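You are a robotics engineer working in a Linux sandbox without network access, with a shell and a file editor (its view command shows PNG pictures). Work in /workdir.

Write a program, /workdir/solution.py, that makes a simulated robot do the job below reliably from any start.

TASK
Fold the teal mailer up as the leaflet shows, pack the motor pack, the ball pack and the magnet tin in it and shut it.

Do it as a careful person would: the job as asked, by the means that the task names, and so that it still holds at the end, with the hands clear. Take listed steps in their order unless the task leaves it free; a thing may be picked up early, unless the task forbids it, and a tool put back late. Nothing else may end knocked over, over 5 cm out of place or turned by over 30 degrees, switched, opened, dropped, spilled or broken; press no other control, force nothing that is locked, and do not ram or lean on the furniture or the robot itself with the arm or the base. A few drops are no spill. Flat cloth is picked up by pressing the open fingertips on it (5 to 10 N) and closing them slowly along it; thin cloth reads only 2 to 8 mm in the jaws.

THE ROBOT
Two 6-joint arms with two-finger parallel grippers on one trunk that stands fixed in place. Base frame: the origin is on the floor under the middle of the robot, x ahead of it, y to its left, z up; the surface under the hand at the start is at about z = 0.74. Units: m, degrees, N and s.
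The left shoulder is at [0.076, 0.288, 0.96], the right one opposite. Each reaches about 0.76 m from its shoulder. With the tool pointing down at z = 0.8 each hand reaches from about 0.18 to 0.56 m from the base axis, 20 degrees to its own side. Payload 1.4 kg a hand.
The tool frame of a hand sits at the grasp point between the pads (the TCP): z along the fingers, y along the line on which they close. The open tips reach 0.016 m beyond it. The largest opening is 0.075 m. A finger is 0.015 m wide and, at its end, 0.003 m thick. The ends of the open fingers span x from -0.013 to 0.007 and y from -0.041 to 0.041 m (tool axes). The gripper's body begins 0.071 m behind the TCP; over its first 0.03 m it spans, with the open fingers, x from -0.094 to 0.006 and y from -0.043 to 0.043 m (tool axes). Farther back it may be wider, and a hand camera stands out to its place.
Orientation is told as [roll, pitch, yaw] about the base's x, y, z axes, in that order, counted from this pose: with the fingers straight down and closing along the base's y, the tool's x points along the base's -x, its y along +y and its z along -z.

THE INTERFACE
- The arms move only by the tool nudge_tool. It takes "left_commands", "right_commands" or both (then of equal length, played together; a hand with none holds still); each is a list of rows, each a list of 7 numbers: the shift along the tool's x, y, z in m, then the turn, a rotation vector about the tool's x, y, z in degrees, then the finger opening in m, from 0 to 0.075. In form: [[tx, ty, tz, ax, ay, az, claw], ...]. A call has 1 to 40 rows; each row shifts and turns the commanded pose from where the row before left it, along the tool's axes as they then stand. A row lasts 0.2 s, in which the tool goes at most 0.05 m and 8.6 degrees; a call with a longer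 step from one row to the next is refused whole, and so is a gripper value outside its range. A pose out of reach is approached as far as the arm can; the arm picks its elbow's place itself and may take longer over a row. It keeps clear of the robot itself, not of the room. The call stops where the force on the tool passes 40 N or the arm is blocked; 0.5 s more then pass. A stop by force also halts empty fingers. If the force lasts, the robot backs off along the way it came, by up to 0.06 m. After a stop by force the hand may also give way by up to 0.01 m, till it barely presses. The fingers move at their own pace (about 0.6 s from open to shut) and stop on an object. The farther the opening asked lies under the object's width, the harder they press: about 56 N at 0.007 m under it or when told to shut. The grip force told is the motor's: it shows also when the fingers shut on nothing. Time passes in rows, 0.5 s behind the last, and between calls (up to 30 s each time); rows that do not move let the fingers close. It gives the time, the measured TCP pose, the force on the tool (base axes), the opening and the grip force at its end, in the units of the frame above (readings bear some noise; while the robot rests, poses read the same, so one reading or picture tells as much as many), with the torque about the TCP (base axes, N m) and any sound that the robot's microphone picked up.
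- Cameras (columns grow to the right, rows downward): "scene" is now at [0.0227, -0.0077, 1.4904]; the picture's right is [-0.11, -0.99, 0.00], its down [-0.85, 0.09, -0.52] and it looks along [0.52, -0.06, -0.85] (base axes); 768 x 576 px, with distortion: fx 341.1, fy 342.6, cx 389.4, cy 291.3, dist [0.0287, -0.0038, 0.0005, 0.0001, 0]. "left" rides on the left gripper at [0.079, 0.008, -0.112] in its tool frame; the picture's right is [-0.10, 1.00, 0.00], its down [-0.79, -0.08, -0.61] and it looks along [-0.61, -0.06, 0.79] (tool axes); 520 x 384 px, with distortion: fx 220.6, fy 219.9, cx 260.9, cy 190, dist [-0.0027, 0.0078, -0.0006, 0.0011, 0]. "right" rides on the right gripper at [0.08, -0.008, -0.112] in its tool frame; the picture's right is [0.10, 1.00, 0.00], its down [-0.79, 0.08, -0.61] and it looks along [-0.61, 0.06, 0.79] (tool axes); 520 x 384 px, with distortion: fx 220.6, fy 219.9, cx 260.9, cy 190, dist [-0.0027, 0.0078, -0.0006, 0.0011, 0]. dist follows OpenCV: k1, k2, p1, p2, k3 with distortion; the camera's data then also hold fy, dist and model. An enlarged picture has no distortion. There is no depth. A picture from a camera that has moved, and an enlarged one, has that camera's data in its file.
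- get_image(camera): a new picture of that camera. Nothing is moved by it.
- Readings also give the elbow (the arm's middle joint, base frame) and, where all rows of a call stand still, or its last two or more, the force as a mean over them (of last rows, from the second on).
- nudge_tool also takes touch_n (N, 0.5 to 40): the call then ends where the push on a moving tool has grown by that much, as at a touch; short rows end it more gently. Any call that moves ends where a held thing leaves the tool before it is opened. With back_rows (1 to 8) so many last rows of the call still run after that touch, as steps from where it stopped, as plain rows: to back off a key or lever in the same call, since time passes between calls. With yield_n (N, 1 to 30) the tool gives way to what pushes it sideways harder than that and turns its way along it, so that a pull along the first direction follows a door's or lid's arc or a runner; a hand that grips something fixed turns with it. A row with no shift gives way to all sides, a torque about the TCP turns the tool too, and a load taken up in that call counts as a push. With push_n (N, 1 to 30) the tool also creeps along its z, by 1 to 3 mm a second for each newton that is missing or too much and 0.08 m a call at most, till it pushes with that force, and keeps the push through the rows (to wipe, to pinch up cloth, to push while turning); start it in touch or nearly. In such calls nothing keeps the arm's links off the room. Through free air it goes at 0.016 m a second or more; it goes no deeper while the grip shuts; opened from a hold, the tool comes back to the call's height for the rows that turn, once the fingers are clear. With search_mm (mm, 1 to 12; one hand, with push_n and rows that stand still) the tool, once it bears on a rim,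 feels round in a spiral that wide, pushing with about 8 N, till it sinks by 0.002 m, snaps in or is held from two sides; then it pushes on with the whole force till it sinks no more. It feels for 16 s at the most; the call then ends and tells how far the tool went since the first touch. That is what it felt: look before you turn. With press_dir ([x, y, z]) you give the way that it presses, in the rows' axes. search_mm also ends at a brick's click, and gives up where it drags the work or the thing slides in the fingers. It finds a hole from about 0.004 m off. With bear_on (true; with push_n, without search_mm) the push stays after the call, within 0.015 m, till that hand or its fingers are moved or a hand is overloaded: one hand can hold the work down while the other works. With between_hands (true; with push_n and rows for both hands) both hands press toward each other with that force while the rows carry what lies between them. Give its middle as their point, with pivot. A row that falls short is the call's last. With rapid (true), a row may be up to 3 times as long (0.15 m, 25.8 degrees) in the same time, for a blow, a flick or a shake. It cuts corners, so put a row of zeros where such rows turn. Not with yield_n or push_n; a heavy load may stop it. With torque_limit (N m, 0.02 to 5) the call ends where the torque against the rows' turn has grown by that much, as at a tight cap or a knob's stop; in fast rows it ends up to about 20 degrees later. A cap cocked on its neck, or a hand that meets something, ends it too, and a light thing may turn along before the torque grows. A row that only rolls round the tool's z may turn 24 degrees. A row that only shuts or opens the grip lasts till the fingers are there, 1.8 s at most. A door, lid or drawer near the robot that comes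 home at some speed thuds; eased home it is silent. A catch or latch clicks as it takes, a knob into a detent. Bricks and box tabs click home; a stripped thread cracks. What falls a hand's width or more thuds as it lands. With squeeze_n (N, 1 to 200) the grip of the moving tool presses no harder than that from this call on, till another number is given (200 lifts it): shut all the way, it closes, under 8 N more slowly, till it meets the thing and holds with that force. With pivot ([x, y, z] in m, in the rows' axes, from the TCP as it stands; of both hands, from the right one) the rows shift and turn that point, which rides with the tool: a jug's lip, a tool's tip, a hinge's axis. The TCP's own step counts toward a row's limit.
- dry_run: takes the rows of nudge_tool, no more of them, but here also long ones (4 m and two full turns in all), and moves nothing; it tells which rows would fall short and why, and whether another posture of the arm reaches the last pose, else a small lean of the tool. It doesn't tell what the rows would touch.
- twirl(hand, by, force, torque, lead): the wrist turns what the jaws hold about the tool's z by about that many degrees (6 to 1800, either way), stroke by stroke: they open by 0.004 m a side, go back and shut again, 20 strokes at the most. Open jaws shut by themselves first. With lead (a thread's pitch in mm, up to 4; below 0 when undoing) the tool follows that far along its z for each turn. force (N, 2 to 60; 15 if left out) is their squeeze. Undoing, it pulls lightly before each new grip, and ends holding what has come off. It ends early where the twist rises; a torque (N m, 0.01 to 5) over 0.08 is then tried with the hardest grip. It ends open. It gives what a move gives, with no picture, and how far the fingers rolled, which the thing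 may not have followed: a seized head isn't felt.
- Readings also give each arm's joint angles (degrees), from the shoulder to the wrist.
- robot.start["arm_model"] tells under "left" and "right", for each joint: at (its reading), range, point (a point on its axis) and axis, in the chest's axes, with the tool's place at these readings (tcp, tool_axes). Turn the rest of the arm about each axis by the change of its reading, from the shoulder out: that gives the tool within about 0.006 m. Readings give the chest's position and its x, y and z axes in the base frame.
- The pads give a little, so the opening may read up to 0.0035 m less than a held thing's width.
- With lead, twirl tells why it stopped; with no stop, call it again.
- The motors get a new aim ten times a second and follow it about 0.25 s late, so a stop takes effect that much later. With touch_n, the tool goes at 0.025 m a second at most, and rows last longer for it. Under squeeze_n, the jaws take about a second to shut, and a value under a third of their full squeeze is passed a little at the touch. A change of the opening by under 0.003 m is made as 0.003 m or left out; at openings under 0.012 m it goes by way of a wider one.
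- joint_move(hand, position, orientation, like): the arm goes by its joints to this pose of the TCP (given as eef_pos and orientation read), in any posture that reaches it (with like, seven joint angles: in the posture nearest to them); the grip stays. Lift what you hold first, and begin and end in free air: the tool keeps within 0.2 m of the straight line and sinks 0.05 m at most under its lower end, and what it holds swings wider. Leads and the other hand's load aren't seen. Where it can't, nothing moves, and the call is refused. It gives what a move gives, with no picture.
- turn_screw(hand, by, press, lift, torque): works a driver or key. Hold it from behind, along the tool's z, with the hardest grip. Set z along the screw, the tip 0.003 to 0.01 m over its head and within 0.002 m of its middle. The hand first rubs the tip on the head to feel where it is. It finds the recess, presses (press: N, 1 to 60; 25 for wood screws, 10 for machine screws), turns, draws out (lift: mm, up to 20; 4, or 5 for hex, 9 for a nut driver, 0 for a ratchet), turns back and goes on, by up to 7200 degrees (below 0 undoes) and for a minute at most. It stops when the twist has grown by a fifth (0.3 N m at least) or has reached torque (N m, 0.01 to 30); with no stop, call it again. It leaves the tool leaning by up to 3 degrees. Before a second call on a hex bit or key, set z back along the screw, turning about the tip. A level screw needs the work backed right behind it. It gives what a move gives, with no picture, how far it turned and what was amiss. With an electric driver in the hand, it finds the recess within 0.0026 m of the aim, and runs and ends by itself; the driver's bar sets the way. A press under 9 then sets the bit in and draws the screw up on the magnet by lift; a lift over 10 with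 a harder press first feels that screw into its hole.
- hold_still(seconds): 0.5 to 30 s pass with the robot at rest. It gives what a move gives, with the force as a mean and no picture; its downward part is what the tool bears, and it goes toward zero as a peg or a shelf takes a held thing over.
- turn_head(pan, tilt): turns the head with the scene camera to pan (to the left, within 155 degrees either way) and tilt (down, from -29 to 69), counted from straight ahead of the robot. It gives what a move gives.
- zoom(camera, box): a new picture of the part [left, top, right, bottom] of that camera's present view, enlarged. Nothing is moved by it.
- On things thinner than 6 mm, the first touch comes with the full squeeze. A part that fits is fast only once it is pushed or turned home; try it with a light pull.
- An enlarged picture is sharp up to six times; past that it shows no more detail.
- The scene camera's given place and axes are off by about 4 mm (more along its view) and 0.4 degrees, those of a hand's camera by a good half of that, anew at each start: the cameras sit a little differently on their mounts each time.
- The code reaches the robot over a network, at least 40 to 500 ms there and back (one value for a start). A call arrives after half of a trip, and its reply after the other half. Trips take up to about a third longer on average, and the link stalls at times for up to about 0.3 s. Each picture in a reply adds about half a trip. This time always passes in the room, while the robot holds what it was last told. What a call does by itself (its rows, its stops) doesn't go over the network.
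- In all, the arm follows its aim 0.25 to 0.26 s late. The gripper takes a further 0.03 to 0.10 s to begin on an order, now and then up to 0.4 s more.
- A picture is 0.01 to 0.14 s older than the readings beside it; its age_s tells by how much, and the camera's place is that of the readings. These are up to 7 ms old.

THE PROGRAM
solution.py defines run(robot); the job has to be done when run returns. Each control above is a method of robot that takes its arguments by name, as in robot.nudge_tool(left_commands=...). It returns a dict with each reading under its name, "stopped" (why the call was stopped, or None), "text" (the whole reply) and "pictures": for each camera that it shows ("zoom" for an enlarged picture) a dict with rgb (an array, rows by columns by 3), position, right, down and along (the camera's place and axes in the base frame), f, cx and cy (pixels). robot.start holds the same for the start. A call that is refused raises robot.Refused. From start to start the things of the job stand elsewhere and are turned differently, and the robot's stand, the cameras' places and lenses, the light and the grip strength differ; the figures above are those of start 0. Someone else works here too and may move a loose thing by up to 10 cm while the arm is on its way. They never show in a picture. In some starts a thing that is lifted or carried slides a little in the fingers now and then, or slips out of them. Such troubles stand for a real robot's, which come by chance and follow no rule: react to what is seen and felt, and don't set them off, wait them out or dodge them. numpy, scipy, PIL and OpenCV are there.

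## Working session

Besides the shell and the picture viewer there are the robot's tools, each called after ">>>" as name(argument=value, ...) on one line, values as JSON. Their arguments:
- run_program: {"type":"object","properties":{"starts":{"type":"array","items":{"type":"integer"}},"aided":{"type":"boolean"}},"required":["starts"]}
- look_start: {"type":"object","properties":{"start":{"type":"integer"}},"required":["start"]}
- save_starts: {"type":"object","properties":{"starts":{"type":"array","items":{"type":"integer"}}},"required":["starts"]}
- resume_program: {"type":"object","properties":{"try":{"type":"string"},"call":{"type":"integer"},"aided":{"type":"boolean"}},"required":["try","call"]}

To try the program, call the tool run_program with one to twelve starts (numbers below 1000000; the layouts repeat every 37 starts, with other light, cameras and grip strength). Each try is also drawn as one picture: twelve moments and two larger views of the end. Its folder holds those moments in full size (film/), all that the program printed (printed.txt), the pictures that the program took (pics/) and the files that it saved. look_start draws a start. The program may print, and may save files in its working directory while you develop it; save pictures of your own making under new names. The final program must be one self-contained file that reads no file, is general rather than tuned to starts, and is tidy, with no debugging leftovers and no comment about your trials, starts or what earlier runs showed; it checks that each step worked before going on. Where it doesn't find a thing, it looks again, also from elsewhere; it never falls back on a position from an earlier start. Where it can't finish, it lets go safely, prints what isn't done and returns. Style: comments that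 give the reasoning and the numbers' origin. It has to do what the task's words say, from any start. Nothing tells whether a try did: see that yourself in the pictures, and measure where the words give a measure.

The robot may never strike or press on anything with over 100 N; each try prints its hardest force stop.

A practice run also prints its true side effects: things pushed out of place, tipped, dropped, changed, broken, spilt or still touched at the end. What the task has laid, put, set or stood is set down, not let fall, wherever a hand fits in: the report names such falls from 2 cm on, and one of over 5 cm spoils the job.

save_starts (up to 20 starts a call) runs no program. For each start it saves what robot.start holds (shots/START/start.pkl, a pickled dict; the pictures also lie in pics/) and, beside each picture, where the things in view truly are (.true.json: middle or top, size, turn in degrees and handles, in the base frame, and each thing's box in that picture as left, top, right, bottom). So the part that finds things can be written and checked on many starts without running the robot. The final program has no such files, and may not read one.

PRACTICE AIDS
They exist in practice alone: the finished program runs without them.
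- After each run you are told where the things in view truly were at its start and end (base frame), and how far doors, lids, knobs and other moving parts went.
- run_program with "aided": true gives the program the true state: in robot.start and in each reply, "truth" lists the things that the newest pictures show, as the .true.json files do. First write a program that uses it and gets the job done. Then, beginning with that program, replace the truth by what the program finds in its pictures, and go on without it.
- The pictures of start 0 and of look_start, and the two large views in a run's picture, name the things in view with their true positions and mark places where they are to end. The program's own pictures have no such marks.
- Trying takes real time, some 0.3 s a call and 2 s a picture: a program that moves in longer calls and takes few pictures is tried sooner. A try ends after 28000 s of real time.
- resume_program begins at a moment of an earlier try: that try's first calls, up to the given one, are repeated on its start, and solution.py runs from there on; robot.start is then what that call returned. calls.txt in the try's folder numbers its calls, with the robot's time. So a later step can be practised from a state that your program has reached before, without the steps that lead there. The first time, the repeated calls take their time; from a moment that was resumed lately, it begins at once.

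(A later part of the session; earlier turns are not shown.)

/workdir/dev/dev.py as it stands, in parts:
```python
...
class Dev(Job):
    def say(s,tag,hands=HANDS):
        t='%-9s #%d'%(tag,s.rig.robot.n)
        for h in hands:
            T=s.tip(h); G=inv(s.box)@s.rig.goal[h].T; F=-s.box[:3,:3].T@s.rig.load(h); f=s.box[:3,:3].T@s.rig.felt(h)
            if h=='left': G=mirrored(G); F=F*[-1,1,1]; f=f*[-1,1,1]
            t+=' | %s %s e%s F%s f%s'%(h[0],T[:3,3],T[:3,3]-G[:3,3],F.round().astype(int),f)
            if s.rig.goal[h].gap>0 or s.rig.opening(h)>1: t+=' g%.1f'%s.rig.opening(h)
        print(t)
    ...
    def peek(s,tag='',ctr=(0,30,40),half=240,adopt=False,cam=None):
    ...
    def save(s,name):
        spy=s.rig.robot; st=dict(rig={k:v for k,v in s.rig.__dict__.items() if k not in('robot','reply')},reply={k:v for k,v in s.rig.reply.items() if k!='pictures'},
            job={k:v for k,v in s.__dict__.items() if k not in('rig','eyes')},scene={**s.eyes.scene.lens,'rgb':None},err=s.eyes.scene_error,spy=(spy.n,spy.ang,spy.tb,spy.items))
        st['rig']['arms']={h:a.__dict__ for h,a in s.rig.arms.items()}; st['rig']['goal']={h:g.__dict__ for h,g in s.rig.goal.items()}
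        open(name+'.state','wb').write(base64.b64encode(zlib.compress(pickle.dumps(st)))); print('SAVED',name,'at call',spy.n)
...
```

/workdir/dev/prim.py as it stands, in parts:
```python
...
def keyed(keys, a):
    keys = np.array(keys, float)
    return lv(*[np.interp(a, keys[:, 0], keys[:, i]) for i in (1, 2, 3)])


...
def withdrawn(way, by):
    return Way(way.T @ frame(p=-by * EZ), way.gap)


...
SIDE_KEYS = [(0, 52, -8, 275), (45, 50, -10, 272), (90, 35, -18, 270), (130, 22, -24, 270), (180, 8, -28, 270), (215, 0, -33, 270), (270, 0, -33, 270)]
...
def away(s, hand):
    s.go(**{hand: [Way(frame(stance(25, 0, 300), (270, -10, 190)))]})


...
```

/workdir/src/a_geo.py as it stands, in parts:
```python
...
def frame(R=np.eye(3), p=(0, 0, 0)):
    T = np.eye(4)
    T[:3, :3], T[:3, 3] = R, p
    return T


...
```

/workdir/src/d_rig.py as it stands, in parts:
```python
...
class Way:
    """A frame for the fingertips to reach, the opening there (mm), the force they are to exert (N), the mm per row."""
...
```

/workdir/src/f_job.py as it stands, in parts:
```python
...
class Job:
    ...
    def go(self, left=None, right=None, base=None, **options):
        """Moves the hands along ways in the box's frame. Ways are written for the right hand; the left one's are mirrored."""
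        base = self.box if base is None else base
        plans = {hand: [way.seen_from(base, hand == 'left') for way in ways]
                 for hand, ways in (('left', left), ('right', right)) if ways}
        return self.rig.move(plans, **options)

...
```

>>> resume_program(try="runs/052_start19", call=122, aided=true)

```text
start 19: the program ran to its end; ended at 295 s after 12 calls; force stops 0; side effects: mailer front is still touched; mailer right inner is still touched; picture: runs/053_start19/film.png
truly, at the start (base frame, m): teal mailer middle [0.336, -0.001, 0.741], turned -78.0 degrees; motor pack middle [0.279, 0.287, 0.749], turned -99.0 degrees; teal mailer inside top [0.34, 0.0, 0.743], turned -78.0 degrees; ball pack middle [0.417, 0.238, 0.748], turned 21.0 degrees; magnet tin middle [0.353, -0.45, 0.748], turned -162.0 degrees; teal mailer right outer wall middle [0.363, -0.128, 0.741], turned to -0.0 degrees (shut 90.0, open 0.0); teal mailer right front ear middle [0.278, -0.135, 0.741], turned to -0.0 degrees (shut 90.0, open 0.0); teal mailer right wall top middle [0.37, -0.162, 0.741], turned to 0.0 degrees (shut 90.0, open 0.0); teal mailer right inner wall middle [0.377, -0.196, 0.741], turned to 0.0 degrees (shut 90.0, open 0.0); teal mailer front wall middle [0.252, -0.019, 0.741], turned to 0.0 degrees (shut 90.0, open 0.0); teal mailer right back ear middle [0.443, -0.1, 0.741], turned to 0.0 degrees (shut 90.0, open 0.0); teal mailer back wall middle [0.419, 0.017, 0.741], turned to -0.0 degrees (shut 90.0, open 0.0); teal mailer left outer wall middle [0.308, 0.126, 0.741], turned to -0.0 degrees (shut 90.0, open 0.0); teal mailer left wall top middle [0.301, 0.16, 0.741], turned to 0.0 degrees (shut 90.0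, open 0.0); teal mailer left inner wall middle [0.294, 0.194, 0.741], turned to 0.0 degrees (shut 90.0, open 0.0); teal mailer left front ear middle [0.229, 0.097, 0.741], turned to -0.0 degrees (shut 90.0, open 0.0)
truly, at the end (base frame, m): teal mailer middle [0.385, 0.005, 0.742], turned -89.0 degrees; motor pack middle [0.279, 0.287, 0.749], turned -99.0 degrees; teal mailer inside top [0.389, 0.005, 0.743], turned -89.0 degrees; ball pack middle [0.462, 0.246, 0.748], turned 22.0 degrees; teal mailer right outer wall middle [0.387, -0.094, 0.773], turned to 89.1 degrees (shut 90.0, open 0.0); teal mailer right front ear middle [0.357, -0.091, 0.772], turned to 89.4 degrees (shut 90.0, open 0.0); teal mailer right inner wall middle [0.387, -0.081, 0.777], turned to 99.8 degrees (shut 90.0, open 0.0); teal mailer right wall top middle [0.387, -0.091, 0.806], turned to 68.1 degrees (shut 90.0, open 0.0); teal mailer right back ear middle [0.421, -0.089, 0.774], turned to 89.3 degrees (shut 90.0, open 0.0); teal mailer front wall middle [0.331, 0.004, 0.773], turned to 90.2 degrees (shut 90.0, open 0.0); teal mailer left front ear middle [0.322, 0.122, 0.772], turned to -14.6 degrees (shut 90.0, open 0.0); teal mailer left outer wall middle [0.382, 0.135, 0.742], turned to 0.3 degrees (shut 90.0, open 0.0); teal mailer back wall middle [0.442, 0.007, 0.773], turned to 84.1 degrees (shut 90.0, open 0.0); teal mailer right lid wing middle [0.452, -0.103, 0.857], turned to 1.4 degrees (shut 90.0, open 0.0); teal mailer left wall top middle [0.381, 0.17, 0.742], turned to 0.3 degrees (shut 90.0, open 0.0); teal mailer left back ear middle [0.449, 0.123, 0.77], turned to -26.1 degrees (shut 90.0, open 0.0)
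truly, parts that move: teal mailer right outer wall turns from 90 (shut) to 0 (open) degrees: -0 at the start, -0 to 90.4 on the way, 89.1 at the end; teal mailer right front ear turns from 90 (shut) to 0 (open) degrees: -0 at the start, -30.8 to 150.3 on the way, 89.4 at the end; teal mailer right wall top turns from 90 (shut) to 0 (open) degrees: 0 at the start, 0 to 83.6 on the way, 68.1 at the end; teal mailer right inner wall turns from 90 (shut) to 0 (open) degrees: 0 at the start, 0 to 111.9 on the way, 99.8 at the end; teal mailer front wall turns from 90 (shut) to 0 (open) degrees: 0 at the start, 0 to 149.1 on the way, 90.2 at the end; teal mailer right back ear turns from 90 (shut) to 0 (open) degrees: 0 at the start, -53.3 to 149.6 on the way, 89.3 at the end; teal mailer back wall turns from 90 (shut) to 0 (open) degrees: -0 at the start, -0 to 154.7 on the way, 84.1 at the end; teal mailer left outer wall turns from 90 (shut) to 0 (open) degrees: -0 at the start, -0.1 to 1.9 on the way, 0.3 at the end
low       #123 | r [83.8 -2.1 17.8] e[-0.5  3.9  3.8] F[-2  2 -4] f[-1.7  2.1 -7.1] g30.5
  ~ box d=[ 0.  1. -0.] tilt 0 F 90 B 84 LID 1 LFE -15 LBE -26 RFE 90 RBE 93 RW 1 RO 90 RI 67
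24        #125 | r [87.4 -2.2 17.7] e[-0.4  3.8  4.7] F[-1  1 -8] f[ -2.5   3.9 -10.3] g22.7
  ~ box d=[ 0.  1. -0.] tilt 0 F 90 B 84 LFE -15 LBE -26 RFE 92 RBE 90 RW 1 RO 90 RT 84 RI 81
shut      #127 | r [93.4 -2.  17.8] e[-0.4  4.   3.8] F[ 1 -3 -4] f[-2.1  1.7 -6.5] g8.4
shut      #128 | r [93.4 -2.1 17.8] e[-0.4  3.9  3.8] F[ 0 -2 -3] f[-2.1  1.8 -6.8] g8.4
  ~ box d=[ 0.  1. -0.] tilt 0 F 90 B 84 LFE -15 LBE -26 RFE 90 RBE 90 RW 1 RO 90 RT 68 RI 112
down      #130 | r [94.9 -3.1 16. ] e[0.1 2.9 2. ] F[  0  -1 -17] f[ -1.5   1.7 -16.3] g8.4
  ~ box d=[ 0.  1. -0.] tilt 0 F 90 B 84 LFE -15 LBE -26 RFE 90 RBE 90 RW 1 RO 90 RT 68 RI 112
  ~ box d=[ 0.  1. -0.] tilt 0 F 90 B 84 LFE -15 LBE -26 RFE 89 RBE 89 RW 1 RO 89 RT 68 RI 100
SAVED side at call 134
```

```bash
cd /workdir && cat > dev/x12.py <<'E'
def main(s):
    R=keyed(SIDE_KEYS,270)
    def w(gap,z,F=0): return Way(frame(R,(99.8-gap/2,-6,z)),gap,(0,0,F),pace=6)
    def shut(z,F=0): return Way(w(10,z).T,0,(0,0,F),pace=2)
    s.go(right=[w(26,18)]); s.go(right=[shut(18)]); s.say('shut',['right']); s.peek(half=120,ctr=(70,0,30))
    for S in (20,10,6,4):
        s.go(right=[shut(18)]*5,squeeze_n=S); s.say('S%d'%S,['right']); s.peek(half=120,ctr=(70,0,30))
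        if S<15:
            s.go(right=[shut(10,-S)],squeeze_n=S); s.say('down',['right']); s.peek(half=120,ctr=(70,0,30))
            if s.folds['right top']>80: break
    s.peek(cam='right')
    s.go(right=[Way(w(10,14).T,26)]); s.peek(half=120,ctr=(70,0,30))
    s.go(right=[withdrawn(Way(w(10,14).T,26),80)]); away(s,'right'); s.peek(half=120,ctr=(70,0,30))
    s.save('side')
E
./mk x12 runs/053_start19/side.state && python3 dev/dry.py 2>&1 | grep -v '^ ' | cut -c1-200
```

```text
dry done
```

>>> resume_program(try="runs/053_start19", call=134, aided=true)

```text
start 19: the program ran to its end; ended at 312 s after 19 calls; force stops 0; side effects: mailer front is still touched; picture: runs/054_start19/film.png
truly, at the start (base frame, m): teal mailer middle [0.336, -0.001, 0.741], turned -78.0 degrees; motor pack middle [0.279, 0.287, 0.749], turned -99.0 degrees; teal mailer inside top [0.34, 0.0, 0.743], turned -78.0 degrees; ball pack middle [0.417, 0.238, 0.748], turned 21.0 degrees; magnet tin middle [0.353, -0.45, 0.748], turned -162.0 degrees; teal mailer right outer wall middle [0.363, -0.128, 0.741], turned to -0.0 degrees (shut 90.0, open 0.0); teal mailer right front ear middle [0.278, -0.135, 0.741], turned to -0.0 degrees (shut 90.0, open 0.0); teal mailer right wall top middle [0.37, -0.162, 0.741], turned to 0.0 degrees (shut 90.0, open 0.0); teal mailer right inner wall middle [0.377, -0.196, 0.741], turned to 0.0 degrees (shut 90.0, open 0.0); teal mailer front wall middle [0.252, -0.019, 0.741], turned to 0.0 degrees (shut 90.0, open 0.0); teal mailer right back ear middle [0.443, -0.1, 0.741], turned to 0.0 degrees (shut 90.0, open 0.0); teal mailer back wall middle [0.419, 0.017, 0.741], turned to -0.0 degrees (shut 90.0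, open 0.0); teal mailer left outer wall middle [0.308, 0.126, 0.741], turned to -0.0 degrees (shut 90.0, open 0.0); teal mailer left wall top middle [0.301, 0.16, 0.741], turned to 0.0 degrees (shut 90.0, open 0.0); teal mailer left inner wall middle [0.294, 0.194, 0.741], turned to 0.0 degrees (shut 90.0, open 0.0); teal mailer left front ear middle [0.229, 0.097, 0.741], turned to -0.0 degrees (shut 90.0, open 0.0)
truly, at the end (base frame, m): teal mailer middle [0.383, 0.003, 0.742], turned -90.0 degrees; motor pack middle [0.279, 0.287, 0.749], turned -99.0 degrees; teal mailer inside top [0.387, 0.003, 0.743], turned -90.0 degrees; ball pack middle [0.462, 0.246, 0.748], turned 22.0 degrees; magnet tin middle [0.353, -0.45, 0.748], turned -162.0 degrees; teal mailer front wall middle [0.329, 0.003, 0.773], turned to 90.1 degrees (shut 90.0, open 0.0); teal mailer left front ear middle [0.322, 0.12, 0.772], turned to -14.6 degrees (shut 90.0, open 0.0); teal mailer left outer wall middle [0.382, 0.133, 0.742], turned to 0.6 degrees (shut 90.0, open 0.0); teal mailer back wall middle [0.438, 0.003, 0.773], turned to 88.0 degrees (shut 90.0, open 0.0); teal mailer left wall top middle [0.382, 0.168, 0.742], turned to 0.3 degrees (shut 90.0, open 0.0); teal mailer left back ear middle [0.448, 0.119, 0.771], turned to -26.1 degrees (shut 90.0, open 0.0); teal mailer left lid wing middle [0.44, 0.113, 0.857], turned to 0.2 degrees (shut 90.0, open 0.0); teal mailer lid middle [0.44, 0.003, 0.857], turned to 0.6 degrees (shut 90.0, open 0.0); teal mailer right front ear middle [0.353, -0.092, 0.772], turned to 89.5 degrees (shut 90.0, open 0.0); teal mailer right inner wall middle [0.383, -0.089, 0.775], turned to 100.0 degrees (shut 90.0, open 0.0); teal mailer left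 inner wall middle [0.382, 0.202, 0.743], turned to 0.5 degrees (shut 90.0, open 0.0)
truly, parts that move: teal mailer right outer wall turns from 90 (shut) to 0 (open) degrees: -0 at the start, -0 to 90.4 on the way, 89.6 at the end; teal mailer right front ear turns from 90 (shut) to 0 (open) degrees: -0 at the start, -0 to 89.9 on the way, 89.5 at the end; teal mailer right wall top turns from 90 (shut) to 0 (open) degrees: 0 at the start, 0 to 90.2 on the way, 79.3 at the end; teal mailer right inner wall turns from 90 (shut) to 0 (open) degrees: 0 at the start, 0 to 112.2 on the way, 100 at the end; teal mailer front wall turns from 90 (shut) to 0 (open) degrees: 0 at the start, 0 to 91.2 on the way, 90.1 at the end; teal mailer right back ear turns from 90 (shut) to 0 (open) degrees: 0 at the start, 0 to 94.5 on the way, 89.5 at the end; teal mailer back wall turns from 90 (shut) to 0 (open) degrees: -0 at the start, -0 to 88 on the way, 88 at the end; teal mailer left outer wall turns from 90 (shut) to 0 (open) degrees: -0 at the start, -0 to 0.6 on the way, 0.6 at the end
shut      #136 | r [94.4 -3.3 19.9] e[-0.4  2.7  1.9] F[ 2 -4  0] f[-1.1  0.1 -1.4] g8.4
  ~ box d=[0. 1. 1.] tilt 0 F 90 B 84 LFE -15 LBE -26 RFE 90 RBE 90 RW 1 RO 90 RT 68 RI 112
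S20       #138 | r [94.1 -3.7 19.7] e[-0.7  2.3  1.7] F[-1  0 -1] f[-1.1  0.2 -1.1] g8.9
  ~ box d=[ 0.  1. -0.] tilt 0 F 90 B 84 LFE -15 LBE -26 RFE 90 RBE 90 RW 1 RO 90 RT 68 RI 112
S10       #140 | r [94.4 -3.6 19.5] e[-0.4  2.4  1.5] F[-1  1  0] f[-1.   0.2 -0.9] g8.9
  ~ box d=[ 0.  1. -0.] tilt 0 F 90 B 84 LFE -15 LBE -26 RFE 90 RBE 90 RW 1 RO 90 RT 68 RI 112
   !! 142 heard: click, click
down      #142 | r [95.6 -4.4 11.7] e[0.8 1.6 1.7] F[ -2   3 -17] f[ -1.8   3.  -17.9] g9.2
  ~ box d=[ 0.  1. -0.] tilt 0 F 90 B 86 LFE -15 LBE -26 RFE 90 RBE 90 RW 1 RO 90 RT 80 RI 100
S6        #144 | r [95.6 -7.7 15.7] e[ 0.8 -1.7 -2.3] F[ 0 -1  2] f[ 0.1 -1.4  6.7] g9.2
  ~ box d=[ 2. -1. -1.] tilt 1 F 91 B 88 LFE -15 LBE -26 LO 1 RFE 90 RBE 90 RW 1 RO 90 RT 80 RI 100
down      #146 | r [96.6 -8.   9.4] e[ 1.8 -2.  -0.6] F[-1  3 -8] f[-1.1  2.4 -9.5] g9.2
  ~ box d=[ 2. -1. -1.] tilt 0 F 90 B 88 LFE -15 LBE -26 LO 1 RFE 90 RBE 90 RW 1 RO 90 RT 80 RI 100
  ~ box d=[ 2. -1. -1.] tilt 0 F 90 B 88 LFE -15 LBE -26 LO 1 RFE 90 RBE 90 RW 1 RO 90 RT 80 RI 100
  ~ box d=[ 2. -1. -1.] tilt 0 F 90 B 88 LFE -15 LBE -26 LO 1 RFE 90 RBE 90 RW 1 RO 90 RT 79 RI 100
  ~ box d=[ 2. -1. -1.] tilt 0 F 90 B 88 LID 1 LFE -15 LBE -26 LO 1 LI 0 RFE 90 RO 90 RT 79 RI 100
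SAVED side at call 153
```

```bash
cd /workdir && ls && cat mk && wc -l src/*.py dev/*.py
```

```text
dev
mk
pics
runs
shots
solution.py
src
start0
#!/bin/bash
# mk EXPERIMENT [state file]
cd /workdir; { cat src/[a-y]_*.py dev/dev.py dev/prim.py; if [ -n "$2" ]; then echo "STATE='$(cat $2)'"; else echo "STATE=None"; fi; cat dev/$1.py; } > solution.py; python3 -c "import ast;ast.parse(open('/workdir/solution.py').read())"
  131 src/a_geo.py
   55 src/b_card.py
  152 src/c_see.py
  120 src/d_rig.py
   86 src/e_cal.py
   95 src/f_job.py
  100 dev/design.py
   65 dev/dev.py
   27 dev/dry.py
   23 dev/e1.py
   26 dev/e2.py
   21 dev/e3.py
   51 dev/e4.py
   87 dev/h.py
   30 dev/kin.py
   10 dev/lib.py
   11 dev/mont.py
  218 dev/prim.py
   31 dev/vis.py
    7 dev/x1.py
   10 dev/x10.py
   11 dev/x11.py
   14 dev/x12.py
   20 dev/x2.py
   23 dev/x3.py
   11 dev/x4.py
   18 dev/x5.py
   29 dev/x6.py
   15 dev/x7.py
   27 dev/x8.py
   10 dev/x9.py
 1534 total
```

```bash
cd /workdir && cat src/a_geo.py src/b_card.py src/d_rig.py
```

```text
import cv2
import numpy as np
from scipy.ndimage import map_coordinates
from scipy.spatial.transform import Rotation

EX, EY, EZ = np.eye(3)
HANDS = ('left', 'right')
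DOWN = np.diag([-1., 1., -1.])   # tool axes at roll = pitch = yaw = 0
TIP = 16.                        # the fingertips end this far beyond the TCP
TABLE = 740.                     # height of the table top in the base frame


def unit(v):
    v = np.asarray(v, float)
    return v / np.linalg.norm(v)


def sind(a):
    return np.sin(np.radians(a))


def cosd(a):
    return np.cos(np.radians(a))


def turn(rotvec):
    """Rotation matrix of a rotation vector in degrees."""
    return cv2.Rodrigues(np.radians(np.asarray(rotvec, float)))[0]


def rotvec(R):
    return np.degrees(Rotation.from_matrix(R).as_rotvec())


def frame(R=np.eye(3), p=(0, 0, 0)):
    T = np.eye(4)
    T[:3, :3], T[:3, 3] = R, p
    return T


def hinge(axis, point, angle):
    R = turn(np.asarray(axis, float) * angle)
    return frame(R, point - R @ point)


def twist(x):
    """Frame of three shifts and a rotation vector."""
    return frame(turn(x[3:]), x[:3])


def inv(T):
    return frame(T[:3, :3].T, -T[:3, :3].T @ T[:3, 3])


def place(T, points):
    return np.asarray(points, float) @ T[:3, :3].T + T[:3, 3]


def between(A, B, t):
    return frame(turn(rotvec(B[:3, :3] @ A[:3, :3].T) * t) @ A[:3, :3], A[:3, 3] + (B[:3, 3] - A[:3, 3]) * t)


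def apart(A, B):
    """Distance and angle between two frames."""
    return np.linalg.norm(B[:3, 3] - A[:3, 3]), np.linalg.norm(rotvec(B[:3, :3] @ A[:3, :3].T))


class Arm:
    """Kinematics of one arm. Its frames are those of the fingertips, in mm, with z = 0 on the table."""
    JOINTS = [0, 1, 3, 4, 5, 6]   # the third of the seven joints is fixed

    def __init__(self, start, name):
        model, chest = start['arm_model'][name], np.array(start['chest position']) * 1000 - TABLE * EZ
        self.name = name
        self.at = np.array(model['at'])[self.JOINTS]
        self.limits = np.array(model['range'])[self.JOINTS]
        self.points = np.array(model['point'])[self.JOINTS] * 1000 + chest
        self.axes = np.array([unit(model['axis'][j]) for j in self.JOINTS])
        R = Rotation.from_matrix(np.array(model['tool_axes']).T).as_matrix()
        self.tool = frame(R, np.array(model['tcp']) * 1000 + chest + TIP * R[:, 2])
        self.error = np.zeros(18)   # joint offsets, shoulder mount, camera mount

    def links(self, q, error=None):
        """Frames that carry each link from the model's posture to q; with error, as the arm truly stands."""
        T = np.eye(4)
        if error is not None:
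            q = q + error[:6]
            T = frame(p=self.points[0]) @ twist(error[6:12]) @ frame(p=-self.points[0])
        out = []
        for axis, point, angle in zip(self.axes, self.points, q - self.at):
            T = T @ hinge(axis, point, angle)
            out.append(T)
        return np.array(out)

    def tip(self, q, error=None):
        return self.links(q, error)[-1] @ self.tool

    def jacobian(self, q, error=None):
        """Tip frame, and its shift (mm) and turn (degrees) per degree of each joint."""
        L = self.links(q, error)
        T = L[-1] @ self.tool
        axes = np.einsum('nij,nj->ni', L[:, :3, :3], self.axes)
        points = np.einsum('nij,nj->ni', L[:, :3, :3], self.points) + L[:, :3, 3]
        return T, np.r_[np.radians(np.cross(axes, T[:3, 3] - points)).T, axes.T]

    def solve(self, goal, q, error=None, margin=1.):
        """Joint angles near q for a tip frame, and what is left of the way (mm; a degree counts as 3)."""
        weight = np.array([1, 1, 1, 3, 3, 3.])
        for _ in range(40):
            T, J = self.jacobian(q, error)
            miss = np.r_[goal[:3, 3] - T[:3, 3], rotvec(goal[:3, :3] @ T[:3, :3].T)] * weight
            if np.linalg.norm(miss) < .05:
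                break
            J = J * weight[:, None]
            step = np.linalg.solve(J.T @ J + .02 * np.eye(6), J.T @ miss)
            q = np.clip(q + step * min(1, 20 / np.abs(step).max()), self.limits[:, 0] + margin, self.limits[:, 1] - margin)
        return q, np.linalg.norm(miss)

    def joints(self, reply):
        return np.array(reply[self.name + '_joint angles'])[self.JOINTS]

    def read(self, reply):
        """Tip frame as the motors tell it."""
        R = Rotation.from_euler('xyz', reply[self.name + '_orientation'], degrees=True).as_matrix() @ DOWN
        return frame(R, np.array(reply[self.name + '_eef_pos']) * 1000 - TABLE * EZ + TIP * R[:, 2])


def row(A, B, gap):
    """The nudge_tool row that takes the commanded tip frame from A to B."""
    D = frame(p=TIP * EZ) @ inv(A) @ B @ frame(p=-TIP * EZ)
    return [*(D[:3, 3] / 1000).tolist(), *rotvec(D[:3, :3]).tolist(), float(np.clip(gap / 1000, 0, .075))]


# The blank, measured flat in pictures of it: mm from the middle of its bottom, X to the right, Y away from the
# robot. Each panel has its parent, the axis and a point of its crease, and its outline; a fold upward is positive.
CARD = 3.


def both_sides(half):
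    return half + [(-x, y) for x, y in reversed(half) if x]


def blank_panels():
    ear = [(95, 57.4), (140.6, 57.4), (144.6, 61), (144.6, 98.6), (120.2, 113), (95, 114.4)]
    wing = [(86.4, 120), (96, 121.2), (104.8, 124.8), (113.4, 130.6), (121, 138), (131, 150.4), (140.5, 164.5),
            (140.5, 195.4), (86.4, 214.9)]
    notch = [(0, -105.8), (6.2, -107.4), (9.8, -111.4), (11.4, -116.7)]
    tuck = [(82, 222), (82, 256.5), (80.6, 264.2), (76, 271.2), (68.6, 276.3), (60, 278)]
    panels = {'bottom': (None, EX, (0, 0), both_sides([(98.3, -54), (98.3, 54)])),
              'front': ('bottom', -EX, (0, -54), both_sides(notch + [(95, -116.7), (95, -54)])),
              'back': ('bottom', EX, (0, 54), both_sides([(95, 54), (95, 117)])),
              'lid': ('back', EX, (0, 117), both_sides([(87, 117), (87, 222)])),
              'tuck': ('lid', EX, (0, 222), both_sides(tuck))}
    for side, s in (('left', -1), ('right', 1)):
        for name, parent, x, outline in (
                ('front ear', 'front', 95, [(x, -y) for x, y in ear]), ('back ear', 'back', 95, ear),
                ('wing', 'lid', 86.4, wing),
                ('outer', 'bottom', 98.3, [(98.3, -55.3), (161.4, -55.3), (161.4, 55.3), (98.3, 55.3)]),
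                ('top', side + ' outer', 161.4, [(161.4, -51.5), (168.1, -51.3), (168.1, 51.3), (161.4, 51.5)]),
                ('inner', side + ' top', 168.1, [(168.1, -51.3), (228.7, -47.8), (228.7, 47.8), (168.1, 51.3)])):
            panels[f'{side} {name}'] = (parent, -s * EY, (s * x, 0), [(s * u, v) for u, v in outline])
    return {name: (parent, axis, np.array([*point, CARD / 2]), np.array(outline, float))
            for name, (parent, axis, point, outline) in panels.items()}


PANELS = blank_panels()


def panel_frames(folds):
    """Where each panel stands in the box's frame when the creases have these angles."""
    frames = {}
    for name, (parent, axis, point, _) in PANELS.items():
        frames[name] = np.eye(4) if parent is None else frames[parent] @ hinge(axis, point, folds.get(name, 0.))
    return frames


def stance(lean, toward, camera):
    """Tool axes in the box's frame: fingers down with the camera at one bearing, then the hand leant over toward
    another. Bearings count from the box's X: 0 is right, 90 away from the robot, 270 toward it."""
    x = np.array([cosd(camera), sind(camera), 0])
    return turn(lean * np.array([-sind(toward), cosd(toward), 0])) @ np.c_[x, np.cross(-EZ, x), -EZ]


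def mirrored(T):
    """The other hand's frame for the same work on the other side of the box."""
    return np.diag([-1., 1, 1, 1]) @ T @ np.diag([1., -1, 1, 1])


class Trouble(Exception):
    """The job cannot go on."""


class Way:
    """A frame for the fingertips to reach, the opening there (mm), the force they are to exert (N), the mm per row."""

    def __init__(self, T, gap=0., force=(0, 0, 0), pace=35.):
        self.T, self.gap, self.force, self.pace = T, gap, np.array(force, float), pace

    def shifted(self, by, pace=35.):
        return Way(frame(p=by) @ self.T, self.gap, self.force, pace)

    def seen_from(self, box, mirror=False):
        T, force = (mirrored(self.T), self.force * [-1, 1, 1]) if mirror else (self.T, self.force)
        return Way(box @ T, self.gap, box[:3, :3] @ force, self.pace)


class Rig:
    """Moves the arms in true table coordinates, and keeps track of what the robot was told."""
    STIFFNESS = np.array([4.5, 6., 4.5, .27, .27, .2])   # N m per degree between a joint's aim and its place
    FRICTION = np.array([1., 1., 1., .06, .06, .06])     # N m
    FLEX = .1                                            # mm per N that the links bend, unseen by the motors
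    SEEDS = np.array([[20, 40, 80, 40, 90, 0], [20, 40, 80, 40, 90, 80], [20, 40, 80, 40, 90, -80], [0, 20, 130, -40, 70, 0.]])

    def __init__(self, robot):
        self.robot, self.reply = robot, robot.start
        self.arms = {hand: Arm(robot.start, hand) for hand in HANDS}
        self.mount = {hand: inv(self.arms[hand].read(self.reply)) @ View(robot.start['pictures'][hand]).told for hand in HANDS}
        self.sent, self.posture, self.goal = {}, {}, {}
        for hand in HANDS:
            self.adopt(hand, self.opening(hand))

    def joints(self, hand):
        """The joint angles now; the pose reading is finer than the rounded angles."""
        arm = self.arms[hand]
        return arm.solve(arm.read(self.reply), arm.joints(self.reply), margin=-2)[0]

    def where(self, hand):
        return self.arms[hand].tip(self.joints(hand), self.arms[hand].error)

    def opening(self, hand):
        return self.reply[hand + '_opening'] * 1000

    def load(self, hand):
        return np.array(self.reply[hand + '_wrist_force'])

    def felt(self, hand):
        """The force that the fingertips exert, from how far each joint lags its aim. Across the tool it is good to
        half a newton, as the wrist has little friction; along the tool only to some newtons."""
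        arm, q = self.arms[hand], self.joints(hand)
        torque = (arm.solve(self.sent[hand], q, margin=-2)[0] - q) * self.STIFFNESS
        lever = np.degrees(arm.jacobian(q)[1][:3].T) / 1000
        return np.linalg.lstsq(lever / self.FRICTION[:, None], torque / self.FRICTION, rcond=None)[0]

    def adopt(self, hand, gap):
        """After a stop the robot aims at where the hand is."""
        self.sent[hand], self.posture[hand] = self.arms[hand].read(self.reply), self.joints(hand)
        self.goal[hand] = Way(self.where(hand), gap)

    def reach(self, hand, T):
        """Joint angles that bring the fingertips to T, or None."""
        arm = self.arms[hand]
        for seed in [self.posture[hand], *self.SEEDS]:
            q, miss = arm.solve(T, seed, arm.error)
            if miss < .5:
                return q
        return None

    def track(self, hand, ways):
        """Commanded frames and openings, row by row: the tips go straight while the wrist turns joint by joint."""
        arm, out = self.arms[hand], []
        for way in ways:
            last, q0, q1 = self.goal[hand], self.posture[hand], self.reach(hand, way.T)
            if q1 is None:
                raise Trouble(f'the {hand} hand cannot reach {way.T[:3, 3].round()}')
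            p0, p1 = arm.tip(q0, arm.error)[:3, 3], way.T[:3, 3]
            count = int(max(np.linalg.norm(p1 - p0) / way.pace, np.abs(q1 - q0).max() / 8, apart(last.T, way.T)[1] / 7.5) - 1e-3) + 1
            for t in np.arange(1, count + 1) / count:
                q, force = q0 + (q1 - q0) * t, last.force + (way.force - last.force) * t
                T = frame(arm.tip(q, arm.error)[:3, :3], p0 + (p1 - p0) * t + self.FLEX * force)
                q = arm.solve(T, q, arm.error)[0]
                torque = np.degrees(arm.jacobian(q)[1][:3].T @ force) / 1000
                out.append((arm.tip(q + torque / self.STIFFNESS), way.gap))
            self.goal[hand], self.posture[hand] = way, q1
        return out

    def move(self, plans, **options):
        """Plays lists of ways, one for each hand that is to move. False where the robot stopped on the way."""
        before = {hand: self.goal[hand].gap for hand in plans}
        tracks = {hand: self.track(hand, ways) for hand, ways in plans.items()}
        rows = {hand: [] for hand in tracks}
        for i in range(max(map(len, tracks.values()))):
            steps = {hand: (self.sent[hand], *track[min(i, len(track) - 1)]) for hand, track in tracks.items()}
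            whole = np.array([row(A, B, gap) for A, B, gap in steps.values()])
            parts = int(max(np.linalg.norm(whole[:, :3], axis=1).max() / .047, np.linalg.norm(whole[:, 3:6], axis=1).max() / 8.4)) + 1
            for hand, (A, B, gap) in steps.items():
                rows[hand] += [row(between(A, B, k / parts), between(A, B, (k + 1) / parts), gap) for k in range(parts)]
                self.sent[hand] = B
        for i in range(0, len(next(iter(rows.values()))), 40):
            self.reply = self.robot.nudge_tool(**{hand + '_commands': r[i:i + 40] for hand, r in rows.items()}, **options)
            if self.reply['stopped'] or 'out of reach' in self.reply['text']:
                for hand in rows:
                    self.adopt(hand, min(before[hand], self.goal[hand].gap))
                return False
        return True

    def jump(self, hand, T):
        """Lets the robot find its own way to T through free air; this also pins down its commanded pose anew."""
        q = self.reach(hand, T)
        told = self.arms[hand].tip(q)
        self.reply = self.robot.joint_move(
            hand=hand, position=((told[:3, 3] - TIP * told[:3, 2] + TABLE * EZ) / 1000).tolist(),
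            orientation=Rotation.from_matrix(told[:3, :3] @ DOWN).as_euler('xyz', degrees=True).tolist())
        self.sent[hand], self.posture[hand], self.goal[hand] = told, q, Way(T, self.goal[hand].gap)

    def rest(self, seconds=.5):
        self.reply = self.robot.hold_still(seconds=seconds)
```

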